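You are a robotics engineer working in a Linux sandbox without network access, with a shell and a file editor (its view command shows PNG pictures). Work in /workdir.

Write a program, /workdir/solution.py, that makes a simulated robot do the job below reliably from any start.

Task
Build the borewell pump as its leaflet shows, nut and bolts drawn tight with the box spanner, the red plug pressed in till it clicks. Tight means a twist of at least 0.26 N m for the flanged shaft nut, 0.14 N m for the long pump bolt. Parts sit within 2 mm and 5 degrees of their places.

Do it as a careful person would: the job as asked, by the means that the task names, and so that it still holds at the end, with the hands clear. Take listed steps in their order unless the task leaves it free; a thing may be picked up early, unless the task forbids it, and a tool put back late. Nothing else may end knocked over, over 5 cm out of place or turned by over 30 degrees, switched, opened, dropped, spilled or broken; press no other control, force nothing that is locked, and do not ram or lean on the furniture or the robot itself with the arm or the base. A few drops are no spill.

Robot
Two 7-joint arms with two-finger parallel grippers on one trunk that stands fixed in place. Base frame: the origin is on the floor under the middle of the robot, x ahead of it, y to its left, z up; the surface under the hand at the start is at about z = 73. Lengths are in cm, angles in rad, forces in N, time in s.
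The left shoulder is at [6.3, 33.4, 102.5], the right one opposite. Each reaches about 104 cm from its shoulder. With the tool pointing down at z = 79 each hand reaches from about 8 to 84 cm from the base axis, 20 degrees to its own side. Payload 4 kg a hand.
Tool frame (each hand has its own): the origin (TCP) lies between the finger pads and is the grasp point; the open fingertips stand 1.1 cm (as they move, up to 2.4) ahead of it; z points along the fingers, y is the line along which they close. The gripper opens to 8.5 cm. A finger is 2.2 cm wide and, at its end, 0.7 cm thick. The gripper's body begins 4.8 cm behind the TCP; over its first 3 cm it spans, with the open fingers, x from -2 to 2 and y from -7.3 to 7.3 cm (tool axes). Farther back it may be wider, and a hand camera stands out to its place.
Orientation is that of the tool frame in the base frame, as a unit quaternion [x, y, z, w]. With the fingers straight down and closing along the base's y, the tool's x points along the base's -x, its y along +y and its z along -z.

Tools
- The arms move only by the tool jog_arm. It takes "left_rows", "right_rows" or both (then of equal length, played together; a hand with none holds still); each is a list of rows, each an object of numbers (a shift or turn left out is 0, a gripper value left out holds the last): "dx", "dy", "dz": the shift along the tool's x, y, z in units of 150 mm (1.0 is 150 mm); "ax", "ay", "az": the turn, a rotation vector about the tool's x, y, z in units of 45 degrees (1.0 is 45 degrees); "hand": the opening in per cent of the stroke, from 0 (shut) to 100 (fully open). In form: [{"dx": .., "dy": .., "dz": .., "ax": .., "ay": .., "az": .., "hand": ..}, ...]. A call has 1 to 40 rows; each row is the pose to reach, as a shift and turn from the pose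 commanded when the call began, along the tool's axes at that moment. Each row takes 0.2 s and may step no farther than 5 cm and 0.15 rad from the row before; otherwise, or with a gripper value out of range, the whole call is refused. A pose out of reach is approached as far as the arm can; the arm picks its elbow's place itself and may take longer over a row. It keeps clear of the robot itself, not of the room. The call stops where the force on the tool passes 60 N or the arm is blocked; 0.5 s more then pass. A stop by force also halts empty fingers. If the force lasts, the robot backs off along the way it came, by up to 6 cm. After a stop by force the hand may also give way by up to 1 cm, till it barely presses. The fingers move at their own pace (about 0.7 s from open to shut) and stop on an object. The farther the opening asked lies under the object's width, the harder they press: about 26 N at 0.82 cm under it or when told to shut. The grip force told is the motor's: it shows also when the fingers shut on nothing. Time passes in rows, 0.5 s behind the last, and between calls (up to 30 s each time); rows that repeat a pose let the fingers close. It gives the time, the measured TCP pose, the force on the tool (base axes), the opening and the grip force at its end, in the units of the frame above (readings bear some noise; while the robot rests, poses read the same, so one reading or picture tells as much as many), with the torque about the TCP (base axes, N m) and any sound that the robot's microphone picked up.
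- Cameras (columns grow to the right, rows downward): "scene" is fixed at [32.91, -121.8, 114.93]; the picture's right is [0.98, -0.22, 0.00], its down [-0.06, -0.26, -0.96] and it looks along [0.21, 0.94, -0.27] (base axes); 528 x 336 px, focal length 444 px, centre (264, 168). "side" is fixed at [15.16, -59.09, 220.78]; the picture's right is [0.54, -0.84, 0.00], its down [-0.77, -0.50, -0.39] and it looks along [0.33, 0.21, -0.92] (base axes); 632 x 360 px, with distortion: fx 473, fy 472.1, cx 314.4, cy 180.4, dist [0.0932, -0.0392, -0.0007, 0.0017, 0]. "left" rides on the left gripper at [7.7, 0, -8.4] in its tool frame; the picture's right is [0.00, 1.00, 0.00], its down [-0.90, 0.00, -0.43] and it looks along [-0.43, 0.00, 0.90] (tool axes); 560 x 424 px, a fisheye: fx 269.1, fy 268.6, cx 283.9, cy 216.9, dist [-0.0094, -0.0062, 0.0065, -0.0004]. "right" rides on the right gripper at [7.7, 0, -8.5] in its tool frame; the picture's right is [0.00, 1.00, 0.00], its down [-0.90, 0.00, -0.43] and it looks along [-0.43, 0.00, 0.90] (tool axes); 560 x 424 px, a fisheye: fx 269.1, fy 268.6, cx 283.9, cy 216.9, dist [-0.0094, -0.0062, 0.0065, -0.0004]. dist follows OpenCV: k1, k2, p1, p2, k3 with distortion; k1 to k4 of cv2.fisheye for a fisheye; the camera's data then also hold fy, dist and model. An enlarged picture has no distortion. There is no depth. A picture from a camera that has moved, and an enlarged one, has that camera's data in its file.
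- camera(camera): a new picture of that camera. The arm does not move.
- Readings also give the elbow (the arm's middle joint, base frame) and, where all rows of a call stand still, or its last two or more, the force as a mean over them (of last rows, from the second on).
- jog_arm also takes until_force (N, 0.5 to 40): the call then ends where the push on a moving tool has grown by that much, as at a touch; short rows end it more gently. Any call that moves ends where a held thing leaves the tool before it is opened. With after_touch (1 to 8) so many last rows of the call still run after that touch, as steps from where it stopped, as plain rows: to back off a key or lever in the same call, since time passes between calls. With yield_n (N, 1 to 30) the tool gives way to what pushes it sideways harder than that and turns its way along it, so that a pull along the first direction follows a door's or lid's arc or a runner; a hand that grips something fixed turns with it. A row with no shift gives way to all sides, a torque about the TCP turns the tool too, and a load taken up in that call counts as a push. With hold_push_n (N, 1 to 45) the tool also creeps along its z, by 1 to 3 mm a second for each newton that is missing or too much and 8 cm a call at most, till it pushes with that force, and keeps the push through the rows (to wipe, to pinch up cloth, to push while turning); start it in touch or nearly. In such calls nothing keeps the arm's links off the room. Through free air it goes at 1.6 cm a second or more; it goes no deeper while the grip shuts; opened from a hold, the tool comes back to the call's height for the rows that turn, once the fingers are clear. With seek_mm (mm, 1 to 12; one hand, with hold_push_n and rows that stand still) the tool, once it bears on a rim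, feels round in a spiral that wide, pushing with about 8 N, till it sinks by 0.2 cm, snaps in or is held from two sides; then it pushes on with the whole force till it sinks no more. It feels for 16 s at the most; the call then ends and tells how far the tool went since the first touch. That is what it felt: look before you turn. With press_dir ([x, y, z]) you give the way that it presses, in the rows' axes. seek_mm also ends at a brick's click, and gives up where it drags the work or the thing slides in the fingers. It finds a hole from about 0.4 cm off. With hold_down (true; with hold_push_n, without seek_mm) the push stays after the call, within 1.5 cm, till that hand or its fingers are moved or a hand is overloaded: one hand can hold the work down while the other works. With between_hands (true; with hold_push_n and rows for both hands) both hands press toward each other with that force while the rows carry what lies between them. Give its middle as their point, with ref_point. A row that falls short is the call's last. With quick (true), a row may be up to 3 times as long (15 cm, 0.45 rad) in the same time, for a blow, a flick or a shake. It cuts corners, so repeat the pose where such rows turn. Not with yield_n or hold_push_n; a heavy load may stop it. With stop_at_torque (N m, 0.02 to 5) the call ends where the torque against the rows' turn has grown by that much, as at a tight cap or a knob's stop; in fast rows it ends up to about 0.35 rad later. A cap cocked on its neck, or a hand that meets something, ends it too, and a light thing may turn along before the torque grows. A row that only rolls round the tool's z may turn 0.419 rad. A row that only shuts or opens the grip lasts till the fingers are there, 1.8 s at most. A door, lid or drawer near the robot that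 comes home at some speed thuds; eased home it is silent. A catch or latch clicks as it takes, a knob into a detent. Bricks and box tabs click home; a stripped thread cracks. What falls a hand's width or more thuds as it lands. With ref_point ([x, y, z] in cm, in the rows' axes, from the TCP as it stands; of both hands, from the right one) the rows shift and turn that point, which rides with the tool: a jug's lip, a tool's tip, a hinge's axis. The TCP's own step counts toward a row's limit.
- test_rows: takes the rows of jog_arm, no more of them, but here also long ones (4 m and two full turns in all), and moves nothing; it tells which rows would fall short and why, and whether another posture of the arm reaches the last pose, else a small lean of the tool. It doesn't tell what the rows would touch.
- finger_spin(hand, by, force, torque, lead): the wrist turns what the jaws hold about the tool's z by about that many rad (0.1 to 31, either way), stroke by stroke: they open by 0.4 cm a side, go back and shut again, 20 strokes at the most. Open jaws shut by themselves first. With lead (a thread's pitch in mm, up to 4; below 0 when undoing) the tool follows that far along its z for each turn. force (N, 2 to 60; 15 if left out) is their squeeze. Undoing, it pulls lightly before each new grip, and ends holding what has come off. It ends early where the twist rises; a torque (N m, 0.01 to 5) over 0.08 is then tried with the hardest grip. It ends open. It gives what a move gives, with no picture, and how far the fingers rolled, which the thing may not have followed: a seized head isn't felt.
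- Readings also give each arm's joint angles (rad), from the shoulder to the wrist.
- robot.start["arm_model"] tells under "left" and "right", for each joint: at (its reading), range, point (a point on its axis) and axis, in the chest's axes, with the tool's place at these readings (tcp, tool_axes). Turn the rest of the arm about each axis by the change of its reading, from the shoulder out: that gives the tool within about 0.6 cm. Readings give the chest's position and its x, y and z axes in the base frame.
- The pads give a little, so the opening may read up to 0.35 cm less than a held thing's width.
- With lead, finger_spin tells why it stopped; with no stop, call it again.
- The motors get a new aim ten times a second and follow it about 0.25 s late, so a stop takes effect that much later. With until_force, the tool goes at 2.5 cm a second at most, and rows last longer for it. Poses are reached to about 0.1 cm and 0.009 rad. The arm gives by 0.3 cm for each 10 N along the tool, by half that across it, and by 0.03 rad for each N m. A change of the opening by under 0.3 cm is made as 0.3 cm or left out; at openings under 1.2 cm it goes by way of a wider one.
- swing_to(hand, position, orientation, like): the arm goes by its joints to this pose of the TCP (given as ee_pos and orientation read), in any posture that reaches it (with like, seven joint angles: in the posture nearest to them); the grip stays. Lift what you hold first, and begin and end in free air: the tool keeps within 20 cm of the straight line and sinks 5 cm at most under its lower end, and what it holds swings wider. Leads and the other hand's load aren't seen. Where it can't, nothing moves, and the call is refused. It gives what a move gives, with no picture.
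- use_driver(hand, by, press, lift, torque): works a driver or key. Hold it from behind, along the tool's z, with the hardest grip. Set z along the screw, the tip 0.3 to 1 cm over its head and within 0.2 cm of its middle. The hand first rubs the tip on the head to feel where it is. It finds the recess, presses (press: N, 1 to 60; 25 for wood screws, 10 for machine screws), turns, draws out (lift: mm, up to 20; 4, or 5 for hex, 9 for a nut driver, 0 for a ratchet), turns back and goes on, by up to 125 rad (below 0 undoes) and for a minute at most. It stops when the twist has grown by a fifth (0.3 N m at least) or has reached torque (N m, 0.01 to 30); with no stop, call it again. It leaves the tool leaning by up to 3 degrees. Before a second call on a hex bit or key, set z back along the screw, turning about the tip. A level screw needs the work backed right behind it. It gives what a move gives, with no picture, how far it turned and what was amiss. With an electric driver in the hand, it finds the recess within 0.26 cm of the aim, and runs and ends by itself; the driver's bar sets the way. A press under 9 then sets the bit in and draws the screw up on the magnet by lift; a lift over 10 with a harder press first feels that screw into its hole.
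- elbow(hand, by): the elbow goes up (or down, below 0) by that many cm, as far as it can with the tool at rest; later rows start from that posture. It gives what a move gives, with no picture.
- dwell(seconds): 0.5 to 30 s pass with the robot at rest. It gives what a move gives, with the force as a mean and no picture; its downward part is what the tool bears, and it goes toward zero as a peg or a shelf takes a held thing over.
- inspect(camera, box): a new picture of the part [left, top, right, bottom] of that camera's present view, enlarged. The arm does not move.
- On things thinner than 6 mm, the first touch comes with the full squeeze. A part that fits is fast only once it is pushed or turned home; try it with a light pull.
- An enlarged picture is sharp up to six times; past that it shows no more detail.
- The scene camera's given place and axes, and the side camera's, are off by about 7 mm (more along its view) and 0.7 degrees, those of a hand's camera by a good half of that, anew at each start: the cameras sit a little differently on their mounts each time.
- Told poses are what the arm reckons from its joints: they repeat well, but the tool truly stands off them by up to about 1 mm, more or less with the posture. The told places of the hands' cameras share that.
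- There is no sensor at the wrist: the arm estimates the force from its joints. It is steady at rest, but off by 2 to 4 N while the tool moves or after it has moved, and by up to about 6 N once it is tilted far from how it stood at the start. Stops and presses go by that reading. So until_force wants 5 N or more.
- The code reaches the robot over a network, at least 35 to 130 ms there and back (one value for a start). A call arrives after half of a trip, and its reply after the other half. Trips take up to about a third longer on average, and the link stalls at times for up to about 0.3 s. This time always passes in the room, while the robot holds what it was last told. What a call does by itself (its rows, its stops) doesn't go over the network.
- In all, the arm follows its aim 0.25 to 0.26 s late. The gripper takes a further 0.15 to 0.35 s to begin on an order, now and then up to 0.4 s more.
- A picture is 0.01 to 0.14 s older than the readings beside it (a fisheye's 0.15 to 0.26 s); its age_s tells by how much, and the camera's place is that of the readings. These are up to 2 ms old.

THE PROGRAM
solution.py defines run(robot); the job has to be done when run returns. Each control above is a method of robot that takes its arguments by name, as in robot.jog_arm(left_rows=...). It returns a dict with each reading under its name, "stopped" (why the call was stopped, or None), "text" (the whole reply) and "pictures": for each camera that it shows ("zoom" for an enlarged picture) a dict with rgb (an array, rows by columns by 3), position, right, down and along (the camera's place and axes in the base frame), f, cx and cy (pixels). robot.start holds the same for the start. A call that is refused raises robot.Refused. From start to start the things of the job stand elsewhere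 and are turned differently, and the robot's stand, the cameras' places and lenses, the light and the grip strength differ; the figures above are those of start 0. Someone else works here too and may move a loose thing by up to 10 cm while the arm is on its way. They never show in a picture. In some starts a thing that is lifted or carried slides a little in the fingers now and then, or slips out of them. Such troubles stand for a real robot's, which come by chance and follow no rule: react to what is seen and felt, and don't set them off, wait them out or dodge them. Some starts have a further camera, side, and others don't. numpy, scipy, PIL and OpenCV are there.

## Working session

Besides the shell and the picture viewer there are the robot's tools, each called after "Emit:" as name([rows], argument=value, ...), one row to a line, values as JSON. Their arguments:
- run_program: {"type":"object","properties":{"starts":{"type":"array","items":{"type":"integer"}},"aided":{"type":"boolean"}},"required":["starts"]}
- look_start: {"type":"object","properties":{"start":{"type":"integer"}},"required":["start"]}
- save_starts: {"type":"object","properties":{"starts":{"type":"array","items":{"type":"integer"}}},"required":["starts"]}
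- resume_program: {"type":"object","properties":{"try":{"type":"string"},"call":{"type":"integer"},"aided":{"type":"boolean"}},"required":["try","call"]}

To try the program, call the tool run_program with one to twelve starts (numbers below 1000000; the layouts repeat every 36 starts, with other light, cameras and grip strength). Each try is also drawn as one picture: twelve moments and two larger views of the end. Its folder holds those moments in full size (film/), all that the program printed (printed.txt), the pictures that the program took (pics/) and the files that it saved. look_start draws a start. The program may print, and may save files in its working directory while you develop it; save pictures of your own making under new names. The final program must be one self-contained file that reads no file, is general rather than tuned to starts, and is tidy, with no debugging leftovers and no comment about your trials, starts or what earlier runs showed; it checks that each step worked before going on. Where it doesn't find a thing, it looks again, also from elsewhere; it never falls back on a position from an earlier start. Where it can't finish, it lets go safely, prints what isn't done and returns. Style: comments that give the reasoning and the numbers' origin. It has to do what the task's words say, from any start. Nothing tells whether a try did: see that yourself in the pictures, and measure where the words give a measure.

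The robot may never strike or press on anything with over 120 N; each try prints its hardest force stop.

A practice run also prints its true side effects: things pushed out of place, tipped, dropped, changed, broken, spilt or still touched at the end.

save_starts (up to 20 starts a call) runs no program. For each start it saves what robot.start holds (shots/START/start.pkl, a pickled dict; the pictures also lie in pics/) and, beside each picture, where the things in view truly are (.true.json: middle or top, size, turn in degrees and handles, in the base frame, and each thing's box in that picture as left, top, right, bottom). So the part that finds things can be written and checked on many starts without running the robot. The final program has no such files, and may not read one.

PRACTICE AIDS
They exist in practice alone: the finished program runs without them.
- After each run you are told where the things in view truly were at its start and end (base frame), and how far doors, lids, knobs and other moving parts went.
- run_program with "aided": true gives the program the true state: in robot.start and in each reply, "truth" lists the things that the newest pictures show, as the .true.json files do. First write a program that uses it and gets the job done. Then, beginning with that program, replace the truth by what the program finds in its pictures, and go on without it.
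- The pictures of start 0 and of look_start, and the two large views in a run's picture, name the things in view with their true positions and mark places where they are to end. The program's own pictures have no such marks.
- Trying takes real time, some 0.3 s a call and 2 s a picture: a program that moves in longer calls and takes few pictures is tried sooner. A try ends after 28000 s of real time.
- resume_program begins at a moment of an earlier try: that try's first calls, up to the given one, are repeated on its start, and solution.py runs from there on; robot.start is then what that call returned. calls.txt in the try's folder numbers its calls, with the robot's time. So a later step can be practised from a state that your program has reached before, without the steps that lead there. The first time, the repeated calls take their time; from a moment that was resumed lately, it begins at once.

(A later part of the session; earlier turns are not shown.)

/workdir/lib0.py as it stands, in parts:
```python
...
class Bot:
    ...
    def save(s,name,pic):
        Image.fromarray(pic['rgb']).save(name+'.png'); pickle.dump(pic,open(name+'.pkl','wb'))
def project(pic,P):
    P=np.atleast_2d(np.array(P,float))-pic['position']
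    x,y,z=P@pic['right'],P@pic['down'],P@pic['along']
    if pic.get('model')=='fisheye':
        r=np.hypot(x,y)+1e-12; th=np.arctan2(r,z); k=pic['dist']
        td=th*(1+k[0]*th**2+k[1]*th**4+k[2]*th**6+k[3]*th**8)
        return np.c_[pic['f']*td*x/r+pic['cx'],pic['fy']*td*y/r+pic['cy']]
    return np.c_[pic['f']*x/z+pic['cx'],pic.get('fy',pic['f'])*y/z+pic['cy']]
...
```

View /workdir/v/a.png

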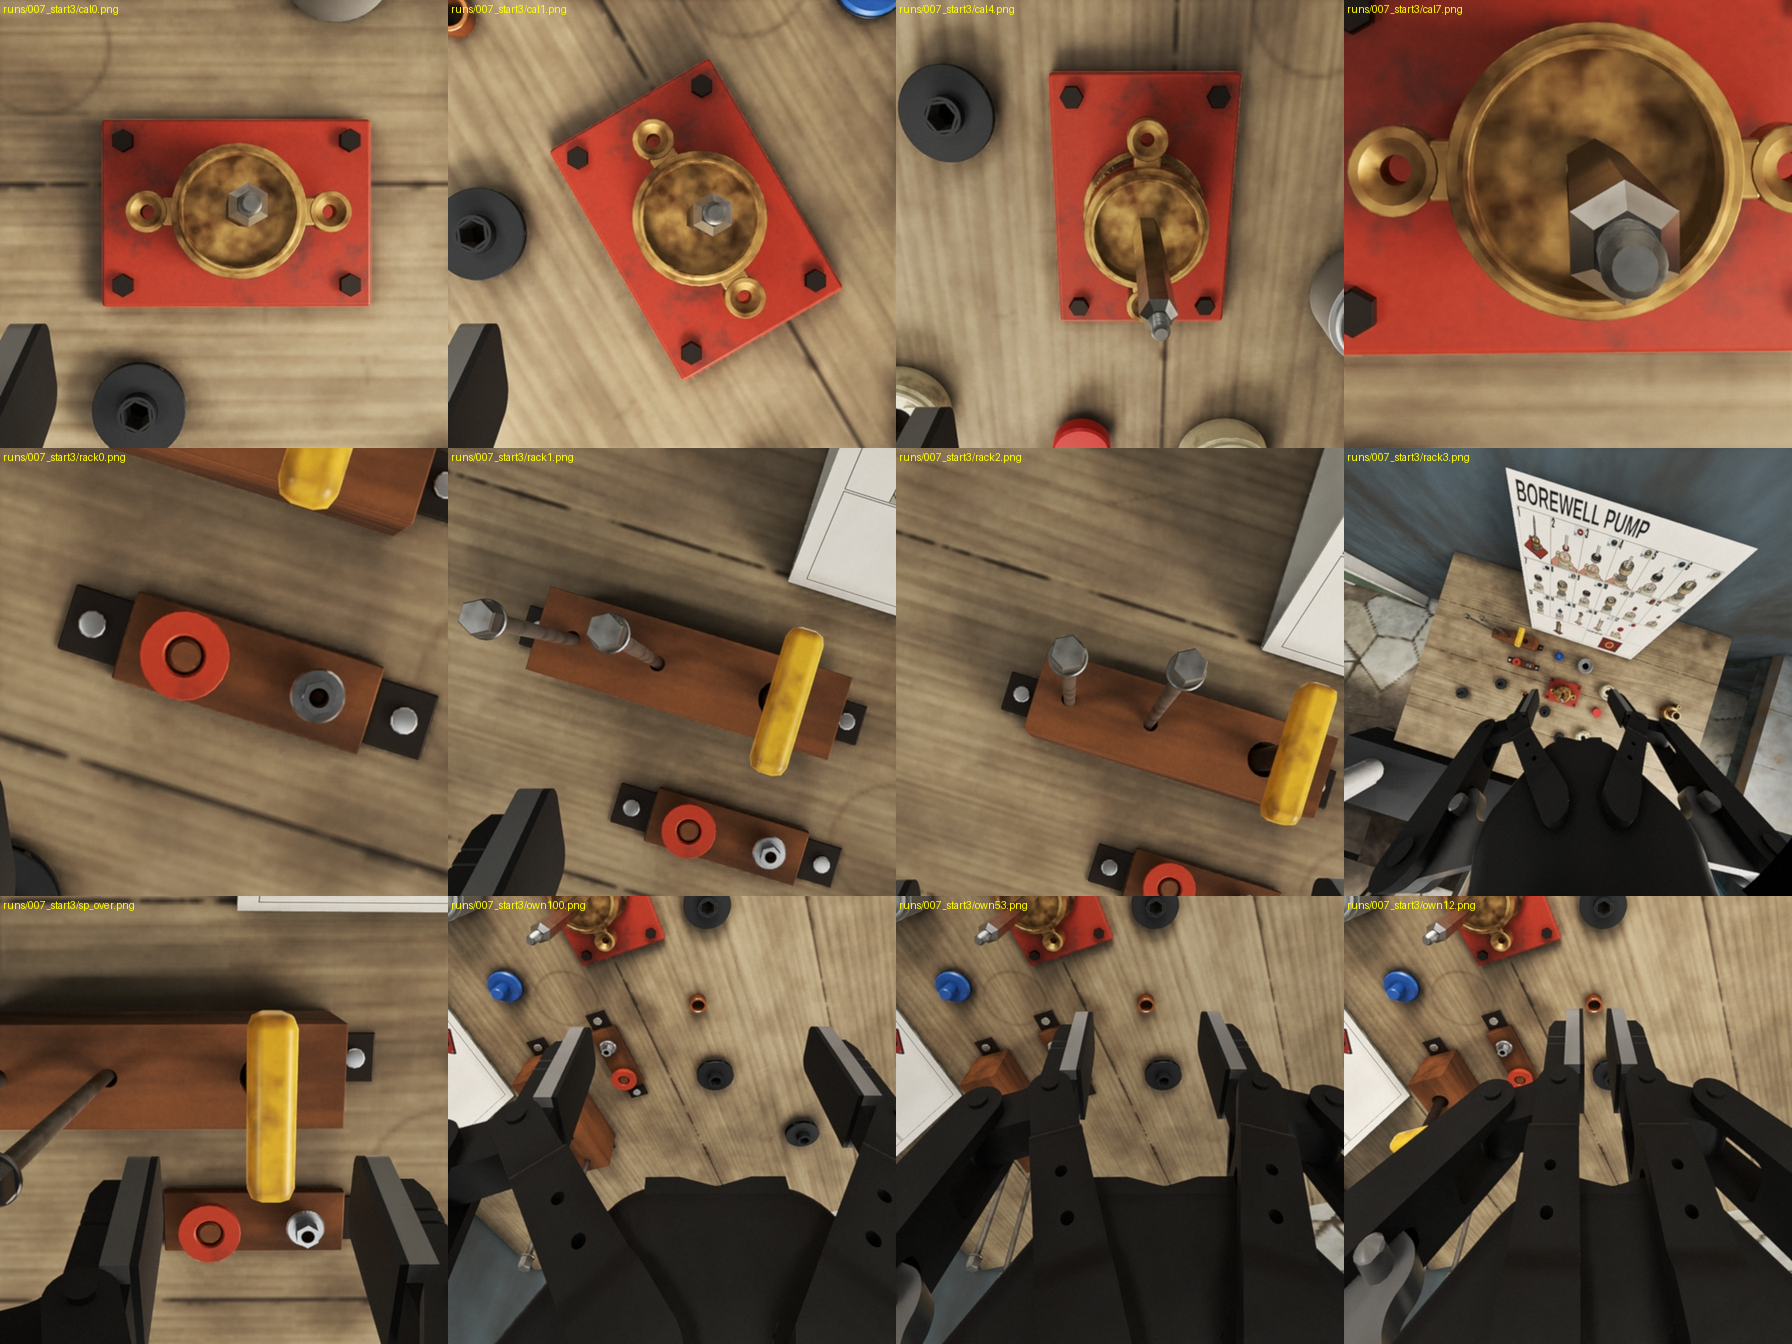

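View /workdir/v/b.png

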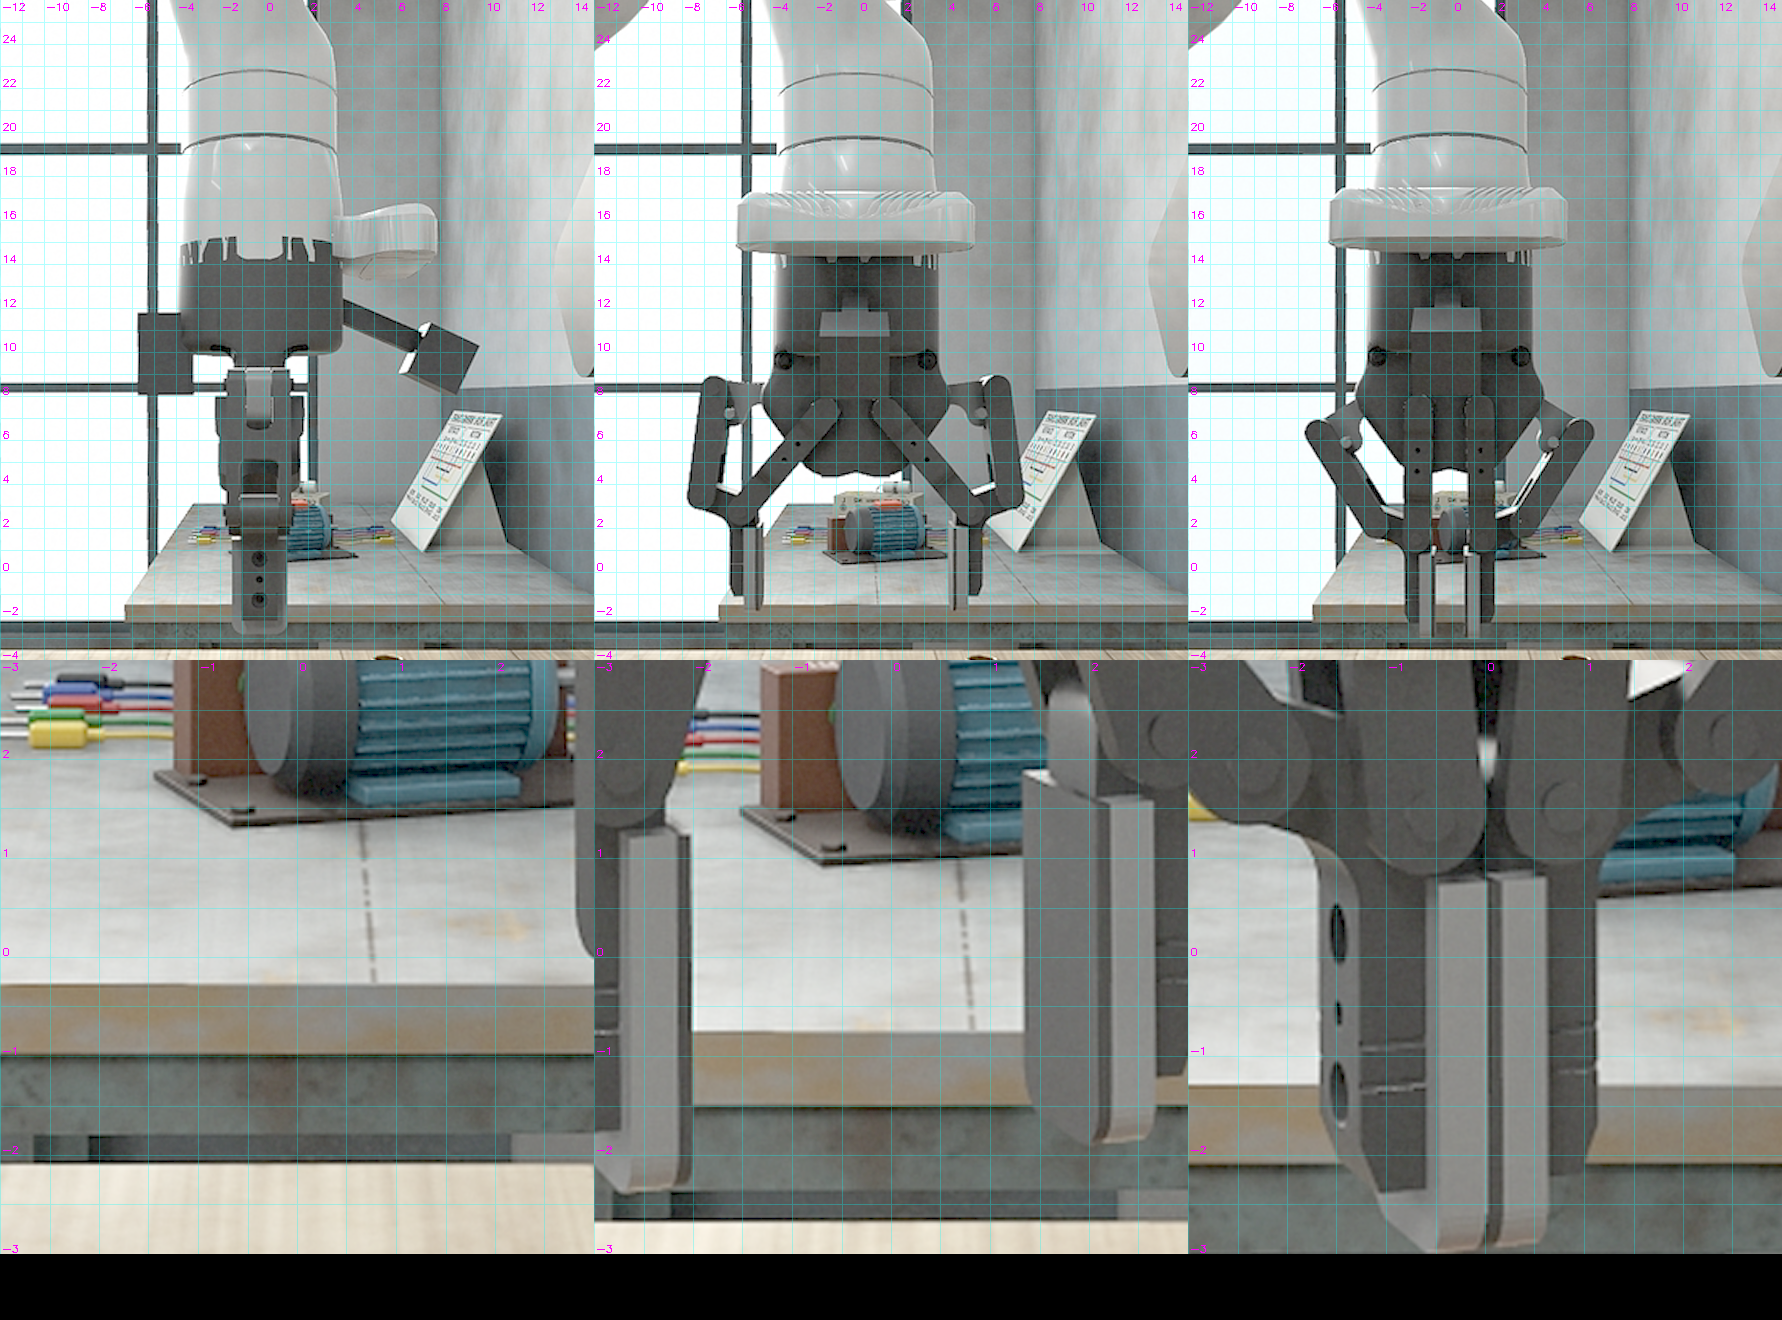

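```bash
mkdir -p /workdir/src; cd /workdir; cat > src/a_head.py <<'E'
"""Builds the borewell pump of the leaflet."""
import math

import cv2
import numpy as np
from scipy.optimize import least_squares
from scipy.spatial.transform import Rotation

UP = np.array([0.0, 0.0, 1.0])
DEG = math.pi / 180


class Trouble(Exception):
    """A step cannot be done; the text says why."""


# ---------------------------------------------------------------- poses

def spin(vector):
    return Rotation.from_rotvec(vector).as_matrix()


def about_z(angle):
    return spin(UP * angle)


def wrap(angle, period=2 * math.pi):
    return (angle + period / 2) % period - period / 2


def unit(v):
    return v / (np.linalg.norm(v, axis=-1, keepdims=True) + 1e-12)


def level(heading):
    return np.array([math.cos(heading), math.sin(heading), 0.0])


def swing_onto(a, b):
    """The least turn that takes the unit vector a to b."""
    axis = np.cross(a, b)
    if np.linalg.norm(axis) < 1e-9:
        axis = np.cross(a, [0.6, 0.8, 0.0])
    return spin(unit(axis) * math.atan2(np.linalg.norm(np.cross(a, b)), a @ b))


class Pose:
    """A place p and axes R (columns). a @ b chains poses; a(points) maps points out of a."""

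    def __init__(self, p, R=None):
        self.p = np.array(p, float)
        self.R = np.eye(3) if R is None else np.array(R, float)

    def __matmul__(self, other):
        return Pose(self.p + self.R @ other.p, self.R @ other.R)

    def __call__(self, points):
        return np.asarray(points, float) @ self.R.T + self.p

    def inv(self):
        return Pose(-self.R.T @ self.p, self.R.T)

    def moved(self, shift):
        return Pose(self.p + shift, self.R)

    def turned(self, R, pivot):
        return Pose(pivot + R @ (self.p - pivot), R @ self.R)

    @property
    def yaw(self):
        return math.atan2(self.R[1, 0], self.R[0, 0])

    @property
    def tilt(self):
        return math.acos(np.clip(self.R[2, 2], -1, 1))


def hand_axes(heading, lean):
    """Tool axes with the camera's side toward `heading` and the fingers leaning that way."""
    out = level(heading)
    x = out * math.cos(lean) + UP * math.sin(lean)
    z = out * math.sin(lean) - UP * math.cos(lean)
    return np.column_stack([x, np.cross(z, x), z])


def fingertip(opening):
    """How far the fingertips stand ahead of the TCP: they swing on links 5.7 cm long, from
    1.1 cm when open to 2.4 cm when shut."""
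    return math.sqrt(5.715 ** 2 - (min(opening, 8.5) / 2 - 0.56) ** 2) - 3.26

E
cat > src/b_vision.py <<'E'

# ---------------------------------------------------------------- fitting shapes to pictures

class Shape:
    """The edges of a thing in its own frame, and the solids that hide them from a camera."""

    def __init__(self, gap=0.12):
        self.gap = gap
        self.pts, self.tan = np.zeros((0, 3)), np.zeros((0, 3))
        self.curve = np.zeros(0, int)
        self.solids, self.boxes, self.walls = [], [], []

    def add(self, pts, tan):
        self.curve = np.r_[self.curve, np.full(len(pts), self.curve.max(initial=-1) + 1)]
        self.pts, self.tan = np.vstack([self.pts, pts]), np.vstack([self.tan, tan])
        return self

    def ring(self, r, z, at=(0, 0)):
        a = np.linspace(0, 2 * math.pi, int(np.clip(6.3 * r / self.gap, 20, 90)), endpoint=False)
        c, s = np.cos(a), np.sin(a)
        return self.add(np.c_[at[0] + r * c, at[1] + r * s, z + 0 * a], np.c_[-s, c, 0 * a])

    def lines(self, ends):
        pts, tan = [], []
        for a, b in np.array(ends, float):
            n = int(np.clip(np.linalg.norm(b - a) / self.gap, 3, 30))
            pts.append(a + np.outer((np.arange(n) + 1) / (n + 1), b - a))
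            tan.append(np.tile(unit(b - a), (n, 1)))
        return self.add(np.vstack(pts), np.vstack(tan))

    def loop(self, corners):
        return self.lines(list(zip(corners, np.roll(corners, 1, axis=0))))

    def hexagon(self, flats, z, at=(0, 0), phase=0.0):
        return self.loop(hex_corners(flats, z, at, phase))

    def solid(self, profile, at=(0, 0)):
        """A turned body from its (radius, height) outline, rastered at 0.2 mm."""
        outline = np.array(profile, float)[:, :2]
        low = outline[:, 1].min()
        cells = np.round((outline - [0, low]) * 50).astype(np.int32)
        grid = np.zeros((cells[:, 1].max() + 3, cells[:, 0].max() + 3), np.uint8)
        cv2.fillPoly(grid, [cells + [0, 1]], 1)
        self.solids.append((cv2.erode(grid, np.ones((3, 3))) > 0, low - 0.02, at))
        return self

    def turned(self, profile, at=(0, 0)):
        """A turned body with a ring at each corner of its outline (bar those with a third
        entry, which hardly show), and the outer walls that give it a silhouette."""
        for i, corner in enumerate(profile):
            if corner[0] > 0 and len(corner) == 2:
                self.ring(*corner, at)
            before = profile[i - 1]
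            if corner[0] == before[0] > 0 and corner[1] - before[1] > 0.45:
                self.walls.append((corner[0], before[1], corner[1], at))
        return self.solid(profile, at)

    def block(self, low, high):
        (x0, y0, _), (x1, y1, z) = low, high
        self.boxes.append((np.array(low) + 0.03, np.array(high) - 0.03))
        return self.loop([(x0, y0, z), (x1, y0, z), (x1, y1, z), (x0, y1, z)])

    def edges(self, eye):
        """The edge points seen from `eye` (own frame): points, tangents, curve numbers."""
        pts, tan, curve = [self.pts], [self.tan], [self.curve]
        for r, z0, z1, at in self.walls:
            out = eye[:2] - at
            if np.linalg.norm(out) > 1.5 * r:
                z = np.linspace(z0, z1, int(np.clip((z1 - z0) / self.gap, 4, 60)))[1:-1]
                for side in (-1, 1):
                    a = math.atan2(out[1], out[0]) + side * math.acos(r / np.linalg.norm(out))
                    pts.append(np.r_[at, 0] + r * level(a) + np.outer(z, UP))
                    tan.append(np.tile(UP, (len(z), 1)))
                    curve.append(np.full(len(z), -1))
        pts, tan, curve = np.vstack(pts), np.vstack(tan), np.concatenate(curve)
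        seen = ~self.hides(pts, eye)
        return pts[seen], tan[seen], curve[seen]

    def hides(self, pts, eye):
        steps = np.r_[np.arange(0.06, 2.5, 0.06), np.arange(2.5, 16, 0.25)]
        ray = pts[:, None] + unit(eye - pts)[:, None] * steps[:, None]
        hidden = np.zeros(len(pts), bool)
        for grid, low, at in self.solids:
            col = np.hypot(ray[..., 0] - at[0], ray[..., 1] - at[1]) * 50 + 0.5
            row = (ray[..., 2] - low) * 50 + 0.5
            hidden |= grid[np.clip(row, 0, grid.shape[0] - 1).astype(int),
                           np.minimum(col, grid.shape[1] - 1).astype(int)].any(1)
        for low, high in self.boxes:
            hidden |= crosses_box(pts, eye, low, high)
        return hidden


def hex_corners(flats, z, at=(0, 0), phase=0.0):
    a = phase + np.arange(6) * math.pi / 3
    r = flats / math.sqrt(3)
    return np.c_[at[0] + r * np.cos(a), at[1] + r * np.sin(a), z + 0 * a]


def crosses_box(pts, eye, low, high):
    d = eye - pts
    d = np.where(np.abs(d) < 1e-9, 1e-9, d)
    a, b = (low - pts) / d, (high - pts) / d
    return np.maximum(np.minimum(a, b).max(1), 0) < np.minimum(np.maximum(a, b).min(1), 1)


def gripper_boxes(opening):
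    """Boxes in the tool frame round the pads, their links and the body, which block the view."""
    h, tip = opening / 2, fingertip(opening)
    boxes = [((-2, -7.5, -15), (2, 7.5, -4.7))]
    for half, y0, y1, z0, z1 in ((1.17, h - 0.05, h + 1.4, tip - 3.9, tip + 0.07),
                                 (2.0, min(h, 0.5 * h + 0.3), h + 3.4, -4.8, tip - 3.7)):
        boxes += [((-half, y0, z0), (half, y1, z1)), ((-half, -y1, z0), (half, -y0, z1))]
    return np.array(boxes, float)


# A hand camera's told pose in its tool frame (right, down and along as columns).
CAMERA = Pose([7.7, 0.0, -8.43], hand_axes(0, 0) @ hand_axes(0, 0) @ np.array(
    [[0, -0.9026, -0.4305], [1, 0, 0], [0, -0.4305, 0.9026]]))


class View:
    """One picture of a hand camera. `fix` is how the camera truly sits against its told pose."""

    def __init__(self, picture, fix=None, tool=None, opening=8.5):
        self.rgb = np.asarray(picture['rgb'])
        axes = np.column_stack([picture['right'], picture['down'], picture['along']])
        self.told = Pose(picture['position'], Rotation.from_matrix(axes).as_matrix())
        self.cam = self.told if fix is None else self.told @ fix
        self.f = np.array([picture['f'], picture.get('fy', picture['f'])], float)
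        # The told centre counts from the corner of the first pixel, arrays from its middle.
        self.centre = np.array([picture['cx'], picture['cy']], float) - 0.5
        self.dist = picture['dist'] if picture.get('model') == 'fisheye' else None
        self.tool, self.opening = tool, opening
        self.size = np.array(self.rgb.shape[1::-1])
        self.soft = {}

    def project(self, pts, cam=None):
        x = (cam or self.cam).inv()(pts)
        if self.dist is None:
            return x[..., :2] / np.maximum(x[..., 2:], 0.1) * self.f + self.centre
        r = np.hypot(x[..., 0], x[..., 1]) + 1e-9
        t = np.arctan2(r, x[..., 2])
        t = t * (1 + sum(k * t ** (2 * i + 2) for i, k in enumerate(self.dist)))
        return x[..., :2] * (t / r)[..., None] * self.f + self.centre

    def scale(self, point):
        """Pixels per cm at a point."""
        d = self.cam.inv()(point)
        return self.f[0] / max(d[2] if self.dist is None else np.linalg.norm(d), 1.0)

    def shows(self, pts):
        uv = self.project(pts)
        seen = ((uv > 4) & (uv < self.size - 5)).all(1)
        if self.tool is not None:
            back = self.tool.inv()
            for low, high in gripper_boxes(self.opening):
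                seen &= ~crosses_box(back(pts), back(self.cam.p), low, high)
        return seen

    def smooth(self, blur):
        """Log colours, so that an edge counts the same in dim and bright light."""
        blur = round(blur, 1)
        if blur not in self.soft:
            self.soft[blur] = np.log(cv2.GaussianBlur(self.rgb.astype(np.float32), (0, 0), blur) + 25)
        return self.soft[blur]

    def edge_points(self, shape, pose):
        pts, tan, curve = shape.edges(pose.inv()(self.cam.p))
        seen = self.shows(pose(pts))
        return pts[seen], tan[seen], curve[seen]

    def normals(self, pose, pts, tan):
        uv = self.project(pose(pts))
        along = unit(self.project(pose(pts + 0.01 * tan)) - uv)
        return uv, np.c_[-along[:, 1], along[:, 0]]

    def contrast(self, uv, normal, offsets, blur):
        """The colour step across each model edge, at the given offsets from it."""
        along = np.c_[normal[:, 1], -normal[:, 0]]
        total = 0
        for slide in (-1.5 * blur, 0, 1.5 * blur):
            for side in (-1, 1):
                at = (uv + along * slide)[:, None] + normal[:, None] * (offsets + side * 0.6 * blur)[:, None]
                total = total + side * cv2.remap(self.smooth(blur), at.astype(np.float32), None,
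                                                 cv2.INTER_LINEAR, borderMode=cv2.BORDER_REPLICATE)
        return np.linalg.norm(total, axis=2) / 3

    def match(self, uv, normal, reach, blur):
        """For each model edge point the offset to the likeliest picture edge, and its weight."""
        step = max(0.5, reach / 10)
        offsets = np.arange(-round(reach / step) - 1, round(reach / step) + 2) * step
        c = self.contrast(uv, normal, offsets, blur)
        a, b, d = c[:, :-2], c[:, 1:-1], c[:, 2:]
        firm = b ** 2 / (b ** 2 + FAINT ** 2)
        merit = ((b >= a) & (b > d)) * firm * b ** 0.3 * np.exp(-(offsets[1:-1] / reach) ** 2 * 1.5)
        pick = np.arange(len(uv)), merit.argmax(1)
        between = 0.5 * (a - d)[pick] / np.minimum((a - 2 * b + d)[pick], -1e-9)
        return offsets[1:-1][pick[1]] + np.clip(between, -0.5, 0.5) * step, firm[pick] * (merit[pick] > 0)


FAINT = 0.035  # A step in log colour of this size is as likely grain or wood as a part's edge.


def shift_search(view, shape, pose, span):
    """Slides the shape's outline over the picture by up to `span` cm; gives the best level-with-
    the-picture shift and its score."""
    pts, tan, _ = view.edge_points(shape, pose)
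    if len(pts) < 15:
        return pose, 0.0
    keep = np.linspace(0, len(pts) - 1, min(len(pts), 260)).astype(int)
    uv, normal = view.normals(pose, pts[keep], tan[keep])
    middle = pose(pts.mean(0))
    step = max(1.0, 0.035 * view.scale(middle), span * view.scale(middle) / 30)
    blur = round(max(1.0, 0.8 * step), 1)
    if ('edges', blur) not in view.soft:
        img = view.smooth(blur)
        gx, gy = (cv2.Sobel(img, cv2.CV_32F, *d) * (0.15 * blur) for d in ((1, 0), (0, 1)))
        xx, xy, yy = (gx * gx).sum(2), (gx * gy).sum(2), (gy * gy).sum(2)
        maps = []
        for a in np.arange(8) * math.pi / 8:
            c, s = math.cos(a), math.sin(a)
            across = np.maximum(c * c * xx + 2 * c * s * xy + s * s * yy, 0)
            # Only edges that run the model's way count, and a strong one counts little more.
            size = np.sqrt(across)
            maps.append(size / (size + 3 * FAINT) * (across / (xx + yy + 1e-9)) ** 2)
        view.soft['edges', blur] = np.pad(np.array(maps), ((0, 0), (1, 1), (1, 1)))
    maps = view.soft['edges', blur]
    n = int(span * view.scale(middle) / step) + 1
    grid = np.stack(np.meshgrid(*[np.arange(-n, n + 1) * step] * 2), -1).reshape(-1, 2)
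    at = np.clip(np.rint(uv[:, None] + grid + 1).astype(np.int32), 0, view.size + 1)
    way = np.rint(np.arctan2(normal[:, 1], normal[:, 0]) * 8 / math.pi).astype(int) % 8
    score = maps[way[:, None], at[..., 1], at[..., 0]].mean(0)
    return middle, grid[score.argmax()], score.max()


class Fit:
    """A fitted pose. `score` is the share of the model's visible edges found within a pixel or so."""

    def __init__(self, pose, score=0.0, count=0):
        self.pose, self.score, self.count = pose, score, count


def refine(views, shape, pose, spread, start=0.12):
    """Draws the shape's edges onto those of the pictures by weighted Gauss-Newton steps.
    `spread` is how far the pose may be off, per shift (cm) and turn (rad) along the base axes;
    0 holds that one fast. `start` is the distance in cm from which edges are first drawn in."""
    spread = np.array(spread, float)
    total = np.zeros(6)
    for stage, reach_cm in enumerate((start, start * 0.6, 0.045, 0.03, 0.02, 0.02)):
        if stage % 2 == 0:
            seen = [view.edge_points(shape, pose)[:2] for view in views]
        rows, misses, weights, gates = [], [], [], []
        for view, (pts, tan) in zip(views, seen):
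            if len(pts) < 6:
                continue
            world = pose(pts)
            reach = max(1.6, reach_cm * view.scale(world.mean(0)))
            uv, normal = view.normals(pose, pts, tan)
            miss, weight = view.match(uv, normal, reach, max(1.0, round(reach / 2.5) / 2))
            slope = np.stack([((view.project(world + 0.01 * e) - uv) * normal).sum(1) * 100
                              for e in np.eye(3)], 1)
            rows.append(np.c_[slope, np.cross(world - pose.p, slope)])
            misses.append(miss)
            weights.append(weight)
            gates.append(np.full(len(pts), reach / 2.5))
        if not rows:
            return Fit(pose)
        J, miss, weight, gate = np.vstack(rows) * spread, *map(np.concatenate, (misses, weights, gates))
        step = np.zeros(6)
        for _ in range(4):
            # Neighbouring points err together, so about ten count as one reading.
            w = weight / (1 + ((miss - J @ step) / gate) ** 2) / gate ** 2 / 10
            step = np.linalg.solve(J.T @ (J * w[:, None]) + np.eye(6), J.T @ (w * miss) - total)
        total += step
        pose = Pose(pose.p + step[:3] * spread[:3], spin(step[3:] * spread[3:]) @ pose.R)
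    left = miss - J @ step
    return Fit(pose, float((weight * np.exp(-(left / (1.6 * gate)) ** 2)).mean()), len(miss))


def locate(view, shape, guesses, span, spread, keep=2):
    """The best fit near any of the guessed poses, each searched `span` cm around."""
    free = np.array(spread[:3]) >= 0.5 * max(spread[:3])
    found = []
    for pose in guesses:
        best = shift_search(view, shape, pose, span)
        if len(best) == 3:
            middle, pixels, score = best
            slope = np.stack([(view.project(middle + 0.01 * e) - view.project(middle)) * 100
                              for e in np.eye(3)], 1) * free
            found.append((score, pose.moved(np.linalg.pinv(slope) @ pixels)))
    found.sort(key=lambda pair: -pair[0])
    fits = [refine([view], shape, pose, spread, 0.08) for _, pose in found[:keep]]
    return max(fits, key=lambda fit: fit.score, default=Fit(guesses[0]))

E
cat > src/c_shapes.py <<'E'

# ---------------------------------------------------------------- the things
LUG = 3.95
def base_shape():
    s = Shape(0.2)
    s.block((-4.25, -6.1, 0), (4.25, 6.1, 0.6))
    for x in (-3.25, 3.25):
        for y in (-5.1, 5.1):
            s.hexagon(0.95, 0.95, (x, y))
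    s.turned([(0, 0.6), (2.9, 0.6, 0), (2.9, 4.4), (2.65, 4.4), (2.65, 4.75, 0), (2.55, 4.85), (2.42, 4.85),
              (2.42, 3.9, 0), (0, 3.9)])
    for y in (-LUG, LUG):
        s.turned([(0.27, 2.0, 0), (0.9, 2.0, 0), (0.9, 3.6), (0.7, 3.6), (0.27, 3.1)], (0, y))
    s.solid([(0, 3.9), (0.6, 3.9), (0.6, 13.1), (0.3, 13.5), (0.28, 14.4), (0, 14.5)])
    s.hexagon(1.1, 13.1)
    s.ring(0.2, 14.5)
    s.ring(0.28, 14.35)
    return s
E
cat > dev.py <<'E'
import pickle, glob, json, sys, os, time
import numpy as np, cv2
np.set_printoptions(precision=3,suppress=True,linewidth=160)
for f in sorted(glob.glob('/workdir/src/*.py')): exec(compile(open(f).read(),f,'exec'))
def L(f): return pickle.load(open(f+'.pkl','rb'))
def overlay(view,shape,pose,gain=1.0,up=1,col=(0,255,0),im=None):
    if im is None:
        im=(255*(view.rgb/255.)**(1/gain)).astype(np.uint8)
        im=cv2.resize(im,None,fx=up,fy=up,interpolation=cv2.INTER_CUBIC)
    pts,_,_=view.edge_points(shape,pose)
    for u,v in (view.project(pose(pts))+0.5)*up-0.5:
        cv2.circle(im,(int(round(u*8)),int(round(v*8))),7,col,-1,cv2.LINE_AA,3)
    return im
def tile(ims,cols,out):
    h=max(i.shape[0] for i in ims); w=max(i.shape[1] for i in ims); R=(len(ims)+cols-1)//cols
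    S=np.zeros((h*R,w*cols,3),np.uint8)
    for k,i in enumerate(ims): S[(k//cols)*h:(k//cols)*h+i.shape[0],(k%cols)*w:(k%cols)*w+i.shape[1]]=i
    cv2.imwrite(out,S[...,::-1])
def label(im,t): cv2.putText(im,t,(4,14),0,0.5,(255,255,0),1,cv2.LINE_AA); return im
E
python3 - <<'E'
from dev import *
d='runs/007_start3/'
s=base_shape(); ims=[]
for f in [d+'cal0',d+'cal4',d+'cal7','runs/005_start3/base_side']:
    v=View(L(f)); t=time.time()
    fit=locate(v,s,[Pose([57,-30,73])],1.0,[1,1,0.45,0.02,0.02,0.02])
    print(f,fit.pose.p,Rotation.from_matrix(fit.pose.R).as_rotvec()/DEG,fit.score,fit.count,time.time()-t)
    ims.append(overlay(v,s,fit.pose,up=1.5))
tile(ims,2,'v/a.png')
E
```

```text
Traceback (most recent call last):
  File "<stdin>", line 3, in <module>
  File "/workdir/src/c_shapes.py", line 10, in base_shape
    s.turned([(0, 0.6), (2.9, 0.6, 0), (2.9, 4.4), (2.65, 4.4), (2.65, 4.75, 0), (2.55, 4.85), (2.42, 4.85),
    ~~~~~~~~^^^^^^^^^^^^^^^^^^^^^^^^^^^^^^^^^^^^^^^^^^^^^^^^^^^^^^^^^^^^^^^^^^^^^^^^^^^^^^^^^^^^^^^^^^^^^^^^
  File "/workdir/src/b_vision.py", line 56, in turned
    return self.solid(profile, at)
           ~~~~~~~~~~^^^^^^^^^^^^^
  File "/workdir/src/b_vision.py", line 39, in solid
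    outline = np.array(profile, float)[:, :2]
              ~~~~~~~~^^^^^^^^^^^^^^^^
ValueError: setting an array element with a sequence. The requested array has an inhomogeneous shape after 1 dimensions. The detected shape was (9,) + inhomogeneous part.
```

View /workdir/v/a.png

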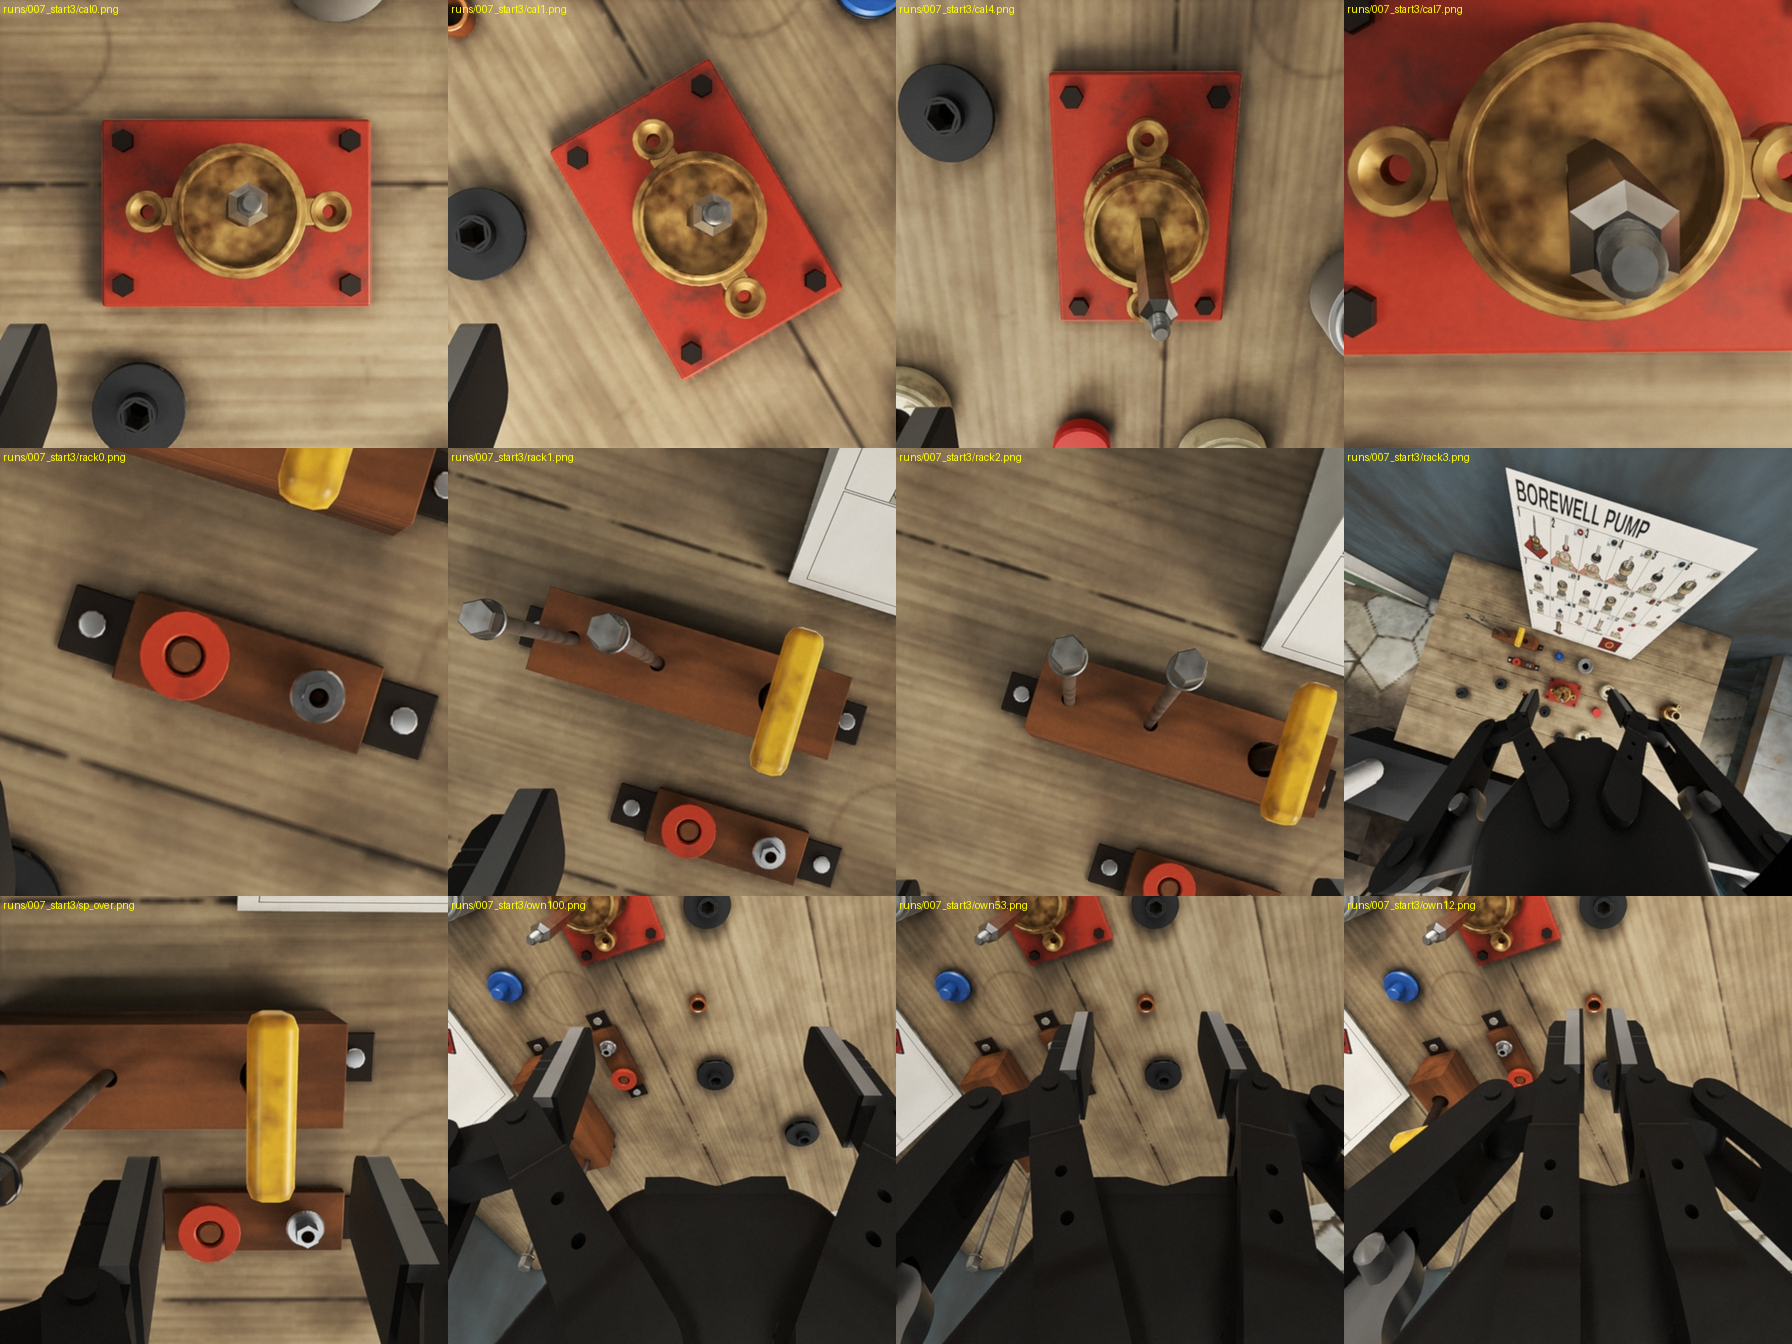

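```bash
cd /workdir; sed -i 's/outline = np.array(profile, float)\[:, :2\]/outline = np.array([corner[:2] for corner in profile], float)/' src/b_vision.py
cat >> dev.py <<'E'
def P6(x): return Pose(x[:3],spin(x[3:]))
def bundle(pics,build,D,poses,pose_of,pose_sig,fix0=None,fix_sig=(.4,.4,.4,.007,.007,.007),dsig=0.15,fixed=(),tool_sig=(.03,.0005),reach=(0.12,0.08,0.05,0.03,0.02,0.02),tools=None,verbose=True):
    "dims D (dict), object poses (list), pose_of[view]; returns D,poses,fix,views"
    keys=[k for k in D if k not in fixed]; D=dict(D); D0=dict(D); fix=fix0 or Pose([0,0,0])
    nv=len(pics); err=[Pose([0,0,0]) for _ in pics]
    sig=np.r_[fix_sig,np.tile(pose_sig,len(poses)) if np.ndim(pose_sig)==1 else np.ravel(pose_sig),np.tile([tool_sig[0]]*3+[tool_sig[1]]*3,nv),[dsig]*len(keys)]
    tot=np.zeros(len(sig)); views=[View(p,None,*(tools[i] if tools else ())) for i,p in enumerate(pics)]
    def state(x):
        f=fix@P6(x[:6]); ps=[Pose(p.p+x[6+6*i:9+6*i],spin(x[9+6*i:12+6*i])@p.R) for i,p in enumerate(poses)]
        o=6+6*len(poses); es=[e@P6(x[o+6*i:o+6*i+6]) for i,e in enumerate(err)]
        d=dict(D); d.update({k:D[k]+x[o+6*nv+i] for i,k in enumerate(keys)})
        return f,ps,es,d
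    for rc in reach:
        s=build(D); obs=[]
        for i,v in enumerate(views):
            v.cam=v.told@fix@err[i]; pose=poses[pose_of[i]]
            idx=np.nonzero(~s.hides(s.pts,pose.inv()(v.cam.p))&v.shows(pose(s.pts)))[0]
            R=max(1.6,rc*v.scale(pose(s.pts[idx].mean(0))))
            uv,n=v.normals(pose,s.pts[idx],s.tan[idx]); m,w=v.match(uv,n,R,max(1.0,round(R/2.5)/2))
            obs.append((idx,uv+n*m[:,None],n,w,R/2.5))
        def res(x,dims=False):
            f,ps,es,d=state(x); pts=build(d).pts if dims else s.pts
            if len(pts)!=len(s.pts): return None
            return np.concatenate([((v.project(ps[pose_of[i]](pts[o[0]]),v.told@f@es[i])-o[1])*o[2]).sum(1) for i,(v,o) in enumerate(zip(views,obs))])
        r0=res(tot*0); Jm=np.zeros((len(r0),len(sig)))
        for j in range(len(sig)):
            if sig[j]>0:
                for e in (1e-5,-1e-5):
                    x=np.zeros(len(sig)); x[j]=e; r=res(x,j>=len(sig)-len(keys))
                    if r is not None: Jm[:,j]=(r-r0)/e*sig[j]; break
        W=np.concatenate([o[3] for o in obs]); G=np.concatenate([np.full(len(o[3]),o[4]) for o in obs]); st=np.zeros(len(sig))
        for _ in range(5):
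            w=W/(1+((r0+Jm@st)/G)**2)/G**2/10
            H=Jm.T@(Jm*w[:,None])+np.eye(len(sig))
            st=np.linalg.solve(H,-Jm.T@(w*r0)-tot)
        tot+=st; fix,poses,err,D=state(st*sig); left=r0+Jm@st
    sd=np.sqrt(np.diag(np.linalg.inv(H)))*sig
    for i,v in enumerate(views): v.cam=v.told@fix@err[i]
    if verbose:
        print('score %.2f'%(W*np.exp(-(left/1.6/G)**2)).mean(),'fix',fix.p,Rotation.from_matrix(fix.R).as_rotvec()/DEG,'sd',sd[:3],sd[3:6]/DEG)
        print({k:round(D[k],3) for k in D}); print('  sd',{k:round(sd[len(sig)-len(keys)+i],3) for i,k in enumerate(keys) if sd[len(sig)-len(keys)+i]>0.015})
    return D,poses,fix,views,err
np.set_printoptions(legacy='1.25')
E
cat > m1.py <<'E'
from dev import *
def build(d):
    g=type('D',(),d)
    s = Shape(0.2)
    s.block((-g.px, -g.py, 0), (g.px, g.py, g.pz))
    for x in (-g.bx, g.bx):
        for y in (-g.by, g.by):
            s.hexagon(g.baf, g.bz, (x, y))
    s.turned([(0, 0.6), (2.9, 0.6, 0), (g.r0, g.z0), (g.r1, g.z1), (g.r1, g.z2), (g.r3, g.z3), (g.r4, g.z3),
              (g.r4, 3.9, 0), (0, 3.9)])
    for y in (-g.lug, g.lug):
        s.turned([(0.27, 2.0, 0), (g.lr, g.lz0,), (g.lr, g.lz), (g.lr2, g.lz), (g.lr3, g.lz3)], (0, y))
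    s.solid([(0, 3.9), (0.55, 3.9), (0.55, g.sz), (0.27, g.sz+.4), (0.25, g.tz-.1), (0.15,g.tz),(0, g.tz)])
    s.hexagon(g.af, g.sz)
    c=hex_corners(g.af,5); s.lines([(p,p+UP*7) for p in c])
    s.ring(g.tr, g.tz)
    return s
D=dict(px=4.25,py=6.1,pz=0.6,bx=3.25,by=5.1,baf=.95,bz=.95,r0=2.9,z0=4.4,r1=2.65,z1=4.4,z2=4.75,r3=2.55,z3=4.85,r4=2.42,lug=3.95,lr=.9,lz0=2.0,lz=3.6,lr2=.7,lr3=.27,lz3=3.1,sz=13.1,af=1.1,tz=14.5,tr=.2)
d='runs/007_start3/'
F=[d+'cal%d'%k for k in range(8)]+['runs/005_start3/'+n for n in ('base_side','base_side2','shaft_side','shaft_side2')]+['runs/004_start3/base_top']
pics=[L(f) for f in F]
# coarse: centre of plate in each view -> camera offset
s=build(D); A=[];b=[]
for p in pics[:8]+pics[-1:]:
    v=View(p); fit=locate(v,s,[Pose([57,-30,73])],1.0,[1,1,0.45,0.002,0.002,0.01]); print(fit.pose.p,fit.score)
    A.append(np.c_[np.eye(3),-v.told.R][:2]); b.append(fit.pose.p[:2])
x=np.linalg.lstsq(np.vstack(A+[np.eye(6)[2:]*0.1]),np.concatenate(b+[[7.3,0,0,0]]),rcond=None)[0]; print(x)
D,poses,fix,views,err=bundle(pics[:8],build,D,[Pose([x[0],x[1],73])],[0]*8,[1,1,0,0,0,.01],Pose(x[3:]),fixed=('r0',),reach=(.4,.3,.2,.2,.15,.1,.1,.06,.04),tool_sig=(.05,.001))
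D,poses,fix,views,err=bundle(pics,build,D,poses,[0]*len(pics),[1,1,0,0,0,.01],fix,fixed=('r0',),reach=(.25,.2,.15,.1,.1,.06,.04,.03,.02,.02),tool_sig=(.05,.001))
print(poses[0].p,poses[0].yaw/DEG)
for v,e in zip(views,err): print(v.told.R@e.p,v.told.R@Rotation.from_matrix(e.R).as_rotvec()/DEG)
s=build(D)
tile([overlay(views[i],s,poses[0],up=1.3) for i in (0,7,8,9)],2,'v/a.png')
pickle.dump((fix,),open('fix3.pkl','wb')) if 0 else np.save('fix3.npy',np.r_[fix.p,Rotation.from_matrix(fix.R).as_rotvec()])
E
python3 m1.py
```

```text
[ 57.535 -30.614  72.989] 0.34015952828636214
[ 58.016 -30.202  73.031] 0.28203795978140134
[ 57.009 -30.276  72.969] 0.3164217686103408
[ 57.165 -30.63   72.944] 0.37572896638064157
[ 57.951 -29.926  73.136] 0.2622816305806278
[ 56.866 -29.654  72.862] 0.38207416994307597
[ 57.659 -30.777  73.106] 0.3174078816127758
[ 57.502 -30.435  72.975] 0.21283317844084826
[ 57.673 -29.39   73.162] 0.3463309953049506
[ 57.477 -29.94   73.     -0.611   0.016  -0.507]
score 0.70 fix [-0.771 -0.024 -0.785] [ 0.006  0.343 -0.033] sd [0.026 0.026 0.051] [0.032 0.032 0.1  ]
{'px': 4.56, 'py': 6.445, 'pz': 0.501, 'bx': 3.483, 'by': 5.475, 'baf': 1.024, 'bz': 0.858, 'r0': 2.9, 'z0': 4.391, 'r1': 2.632, 'z1': 4.496, 'z2': 4.771, 'r3': 2.401, 'z3': 4.83, 'r4': 2.401, 'lug': 3.987, 'lr': 0.895, 'lz0': 2.011, 'lz': 4.019, 'lr2': 0.664, 'lr3': 0.244, 'lz3': 3.143, 'sz': 13.157, 'af': 1.097, 'tz': 14.554, 'tr': 0.201}
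  sd {'pz': 0.05, 'bz': 0.051, 'z0': 0.044, 'z1': 0.075, 'z2': 0.047, 'z3': 0.044, 'lz0': 0.104, 'lz': 0.045, 'lz3': 0.059, 'sz': 0.047, 'tz': 0.044}
score 0.68 fix [-0.77  -0.008 -0.873] [0.    0.328 0.049] sd [0.019 0.021 0.035] [0.027 0.027 0.051]
{'px': 4.573, 'py': 6.47, 'pz': 0.497, 'bx': 3.488, 'by': 5.483, 'baf': 1.028, 'bz': 0.901, 'r0': 2.9, 'z0': 4.459, 'r1': 2.634, 'z1': 4.477, 'z2': 4.823, 'r3': 2.399, 'z3': 4.92, 'r4': 2.399, 'lug': 3.99, 'lr': 0.896, 'lz0': 2.116, 'lz': 4.083, 'lr2': 0.664, 'lr3': 0.248, 'lz3': 3.223, 'sz': 13.232, 'af': 1.101, 'tz': 14.619, 'tr': 0.201}
  sd {'pz': 0.028, 'bz': 0.031, 'z0': 0.028, 'z1': 0.029, 'z2': 0.029, 'z3': 0.029, 'lz0': 0.031, 'lz': 0.029, 'lz3': 0.05, 'sz': 0.031, 'tz': 0.031}
[ 57.548 -30.001  73.   ] -0.007665768555342214
[-0.002  0.006 -0.028] [ 0.003  0.007 -0.014]
[-0.009 -0.005  0.005] [-0.015  0.018  0.006]
[-0.004 -0.018 -0.042] [-0.037  0.01   0.006]
[ 0.016  0.036 -0.   ] [-0.043 -0.02   0.02 ]
[-0.007  0.054 -0.025] [0.022 0.016 0.013]
[0.015 0.02  0.018] [-0.006 -0.084  0.008]
[-0.015  0.053 -0.012] [0.012 0.025 0.022]
[-0.011 -0.098  0.023] [-0.084  0.019 -0.035]
[-0.026 -0.04  -0.017] [-0.008  0.022  0.01 ]
[ 0.017 -0.018  0.01 ] [ 0.002  0.001 -0.017]
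[-0.019  0.001  0.02 ] [0.009 0.003 0.01 ]
[ 0.023 -0.003  0.005] [ 0.004  0.005 -0.014]
[ 0.022  0.009 -0.025] [-0.043  0.004 -0.016]
```

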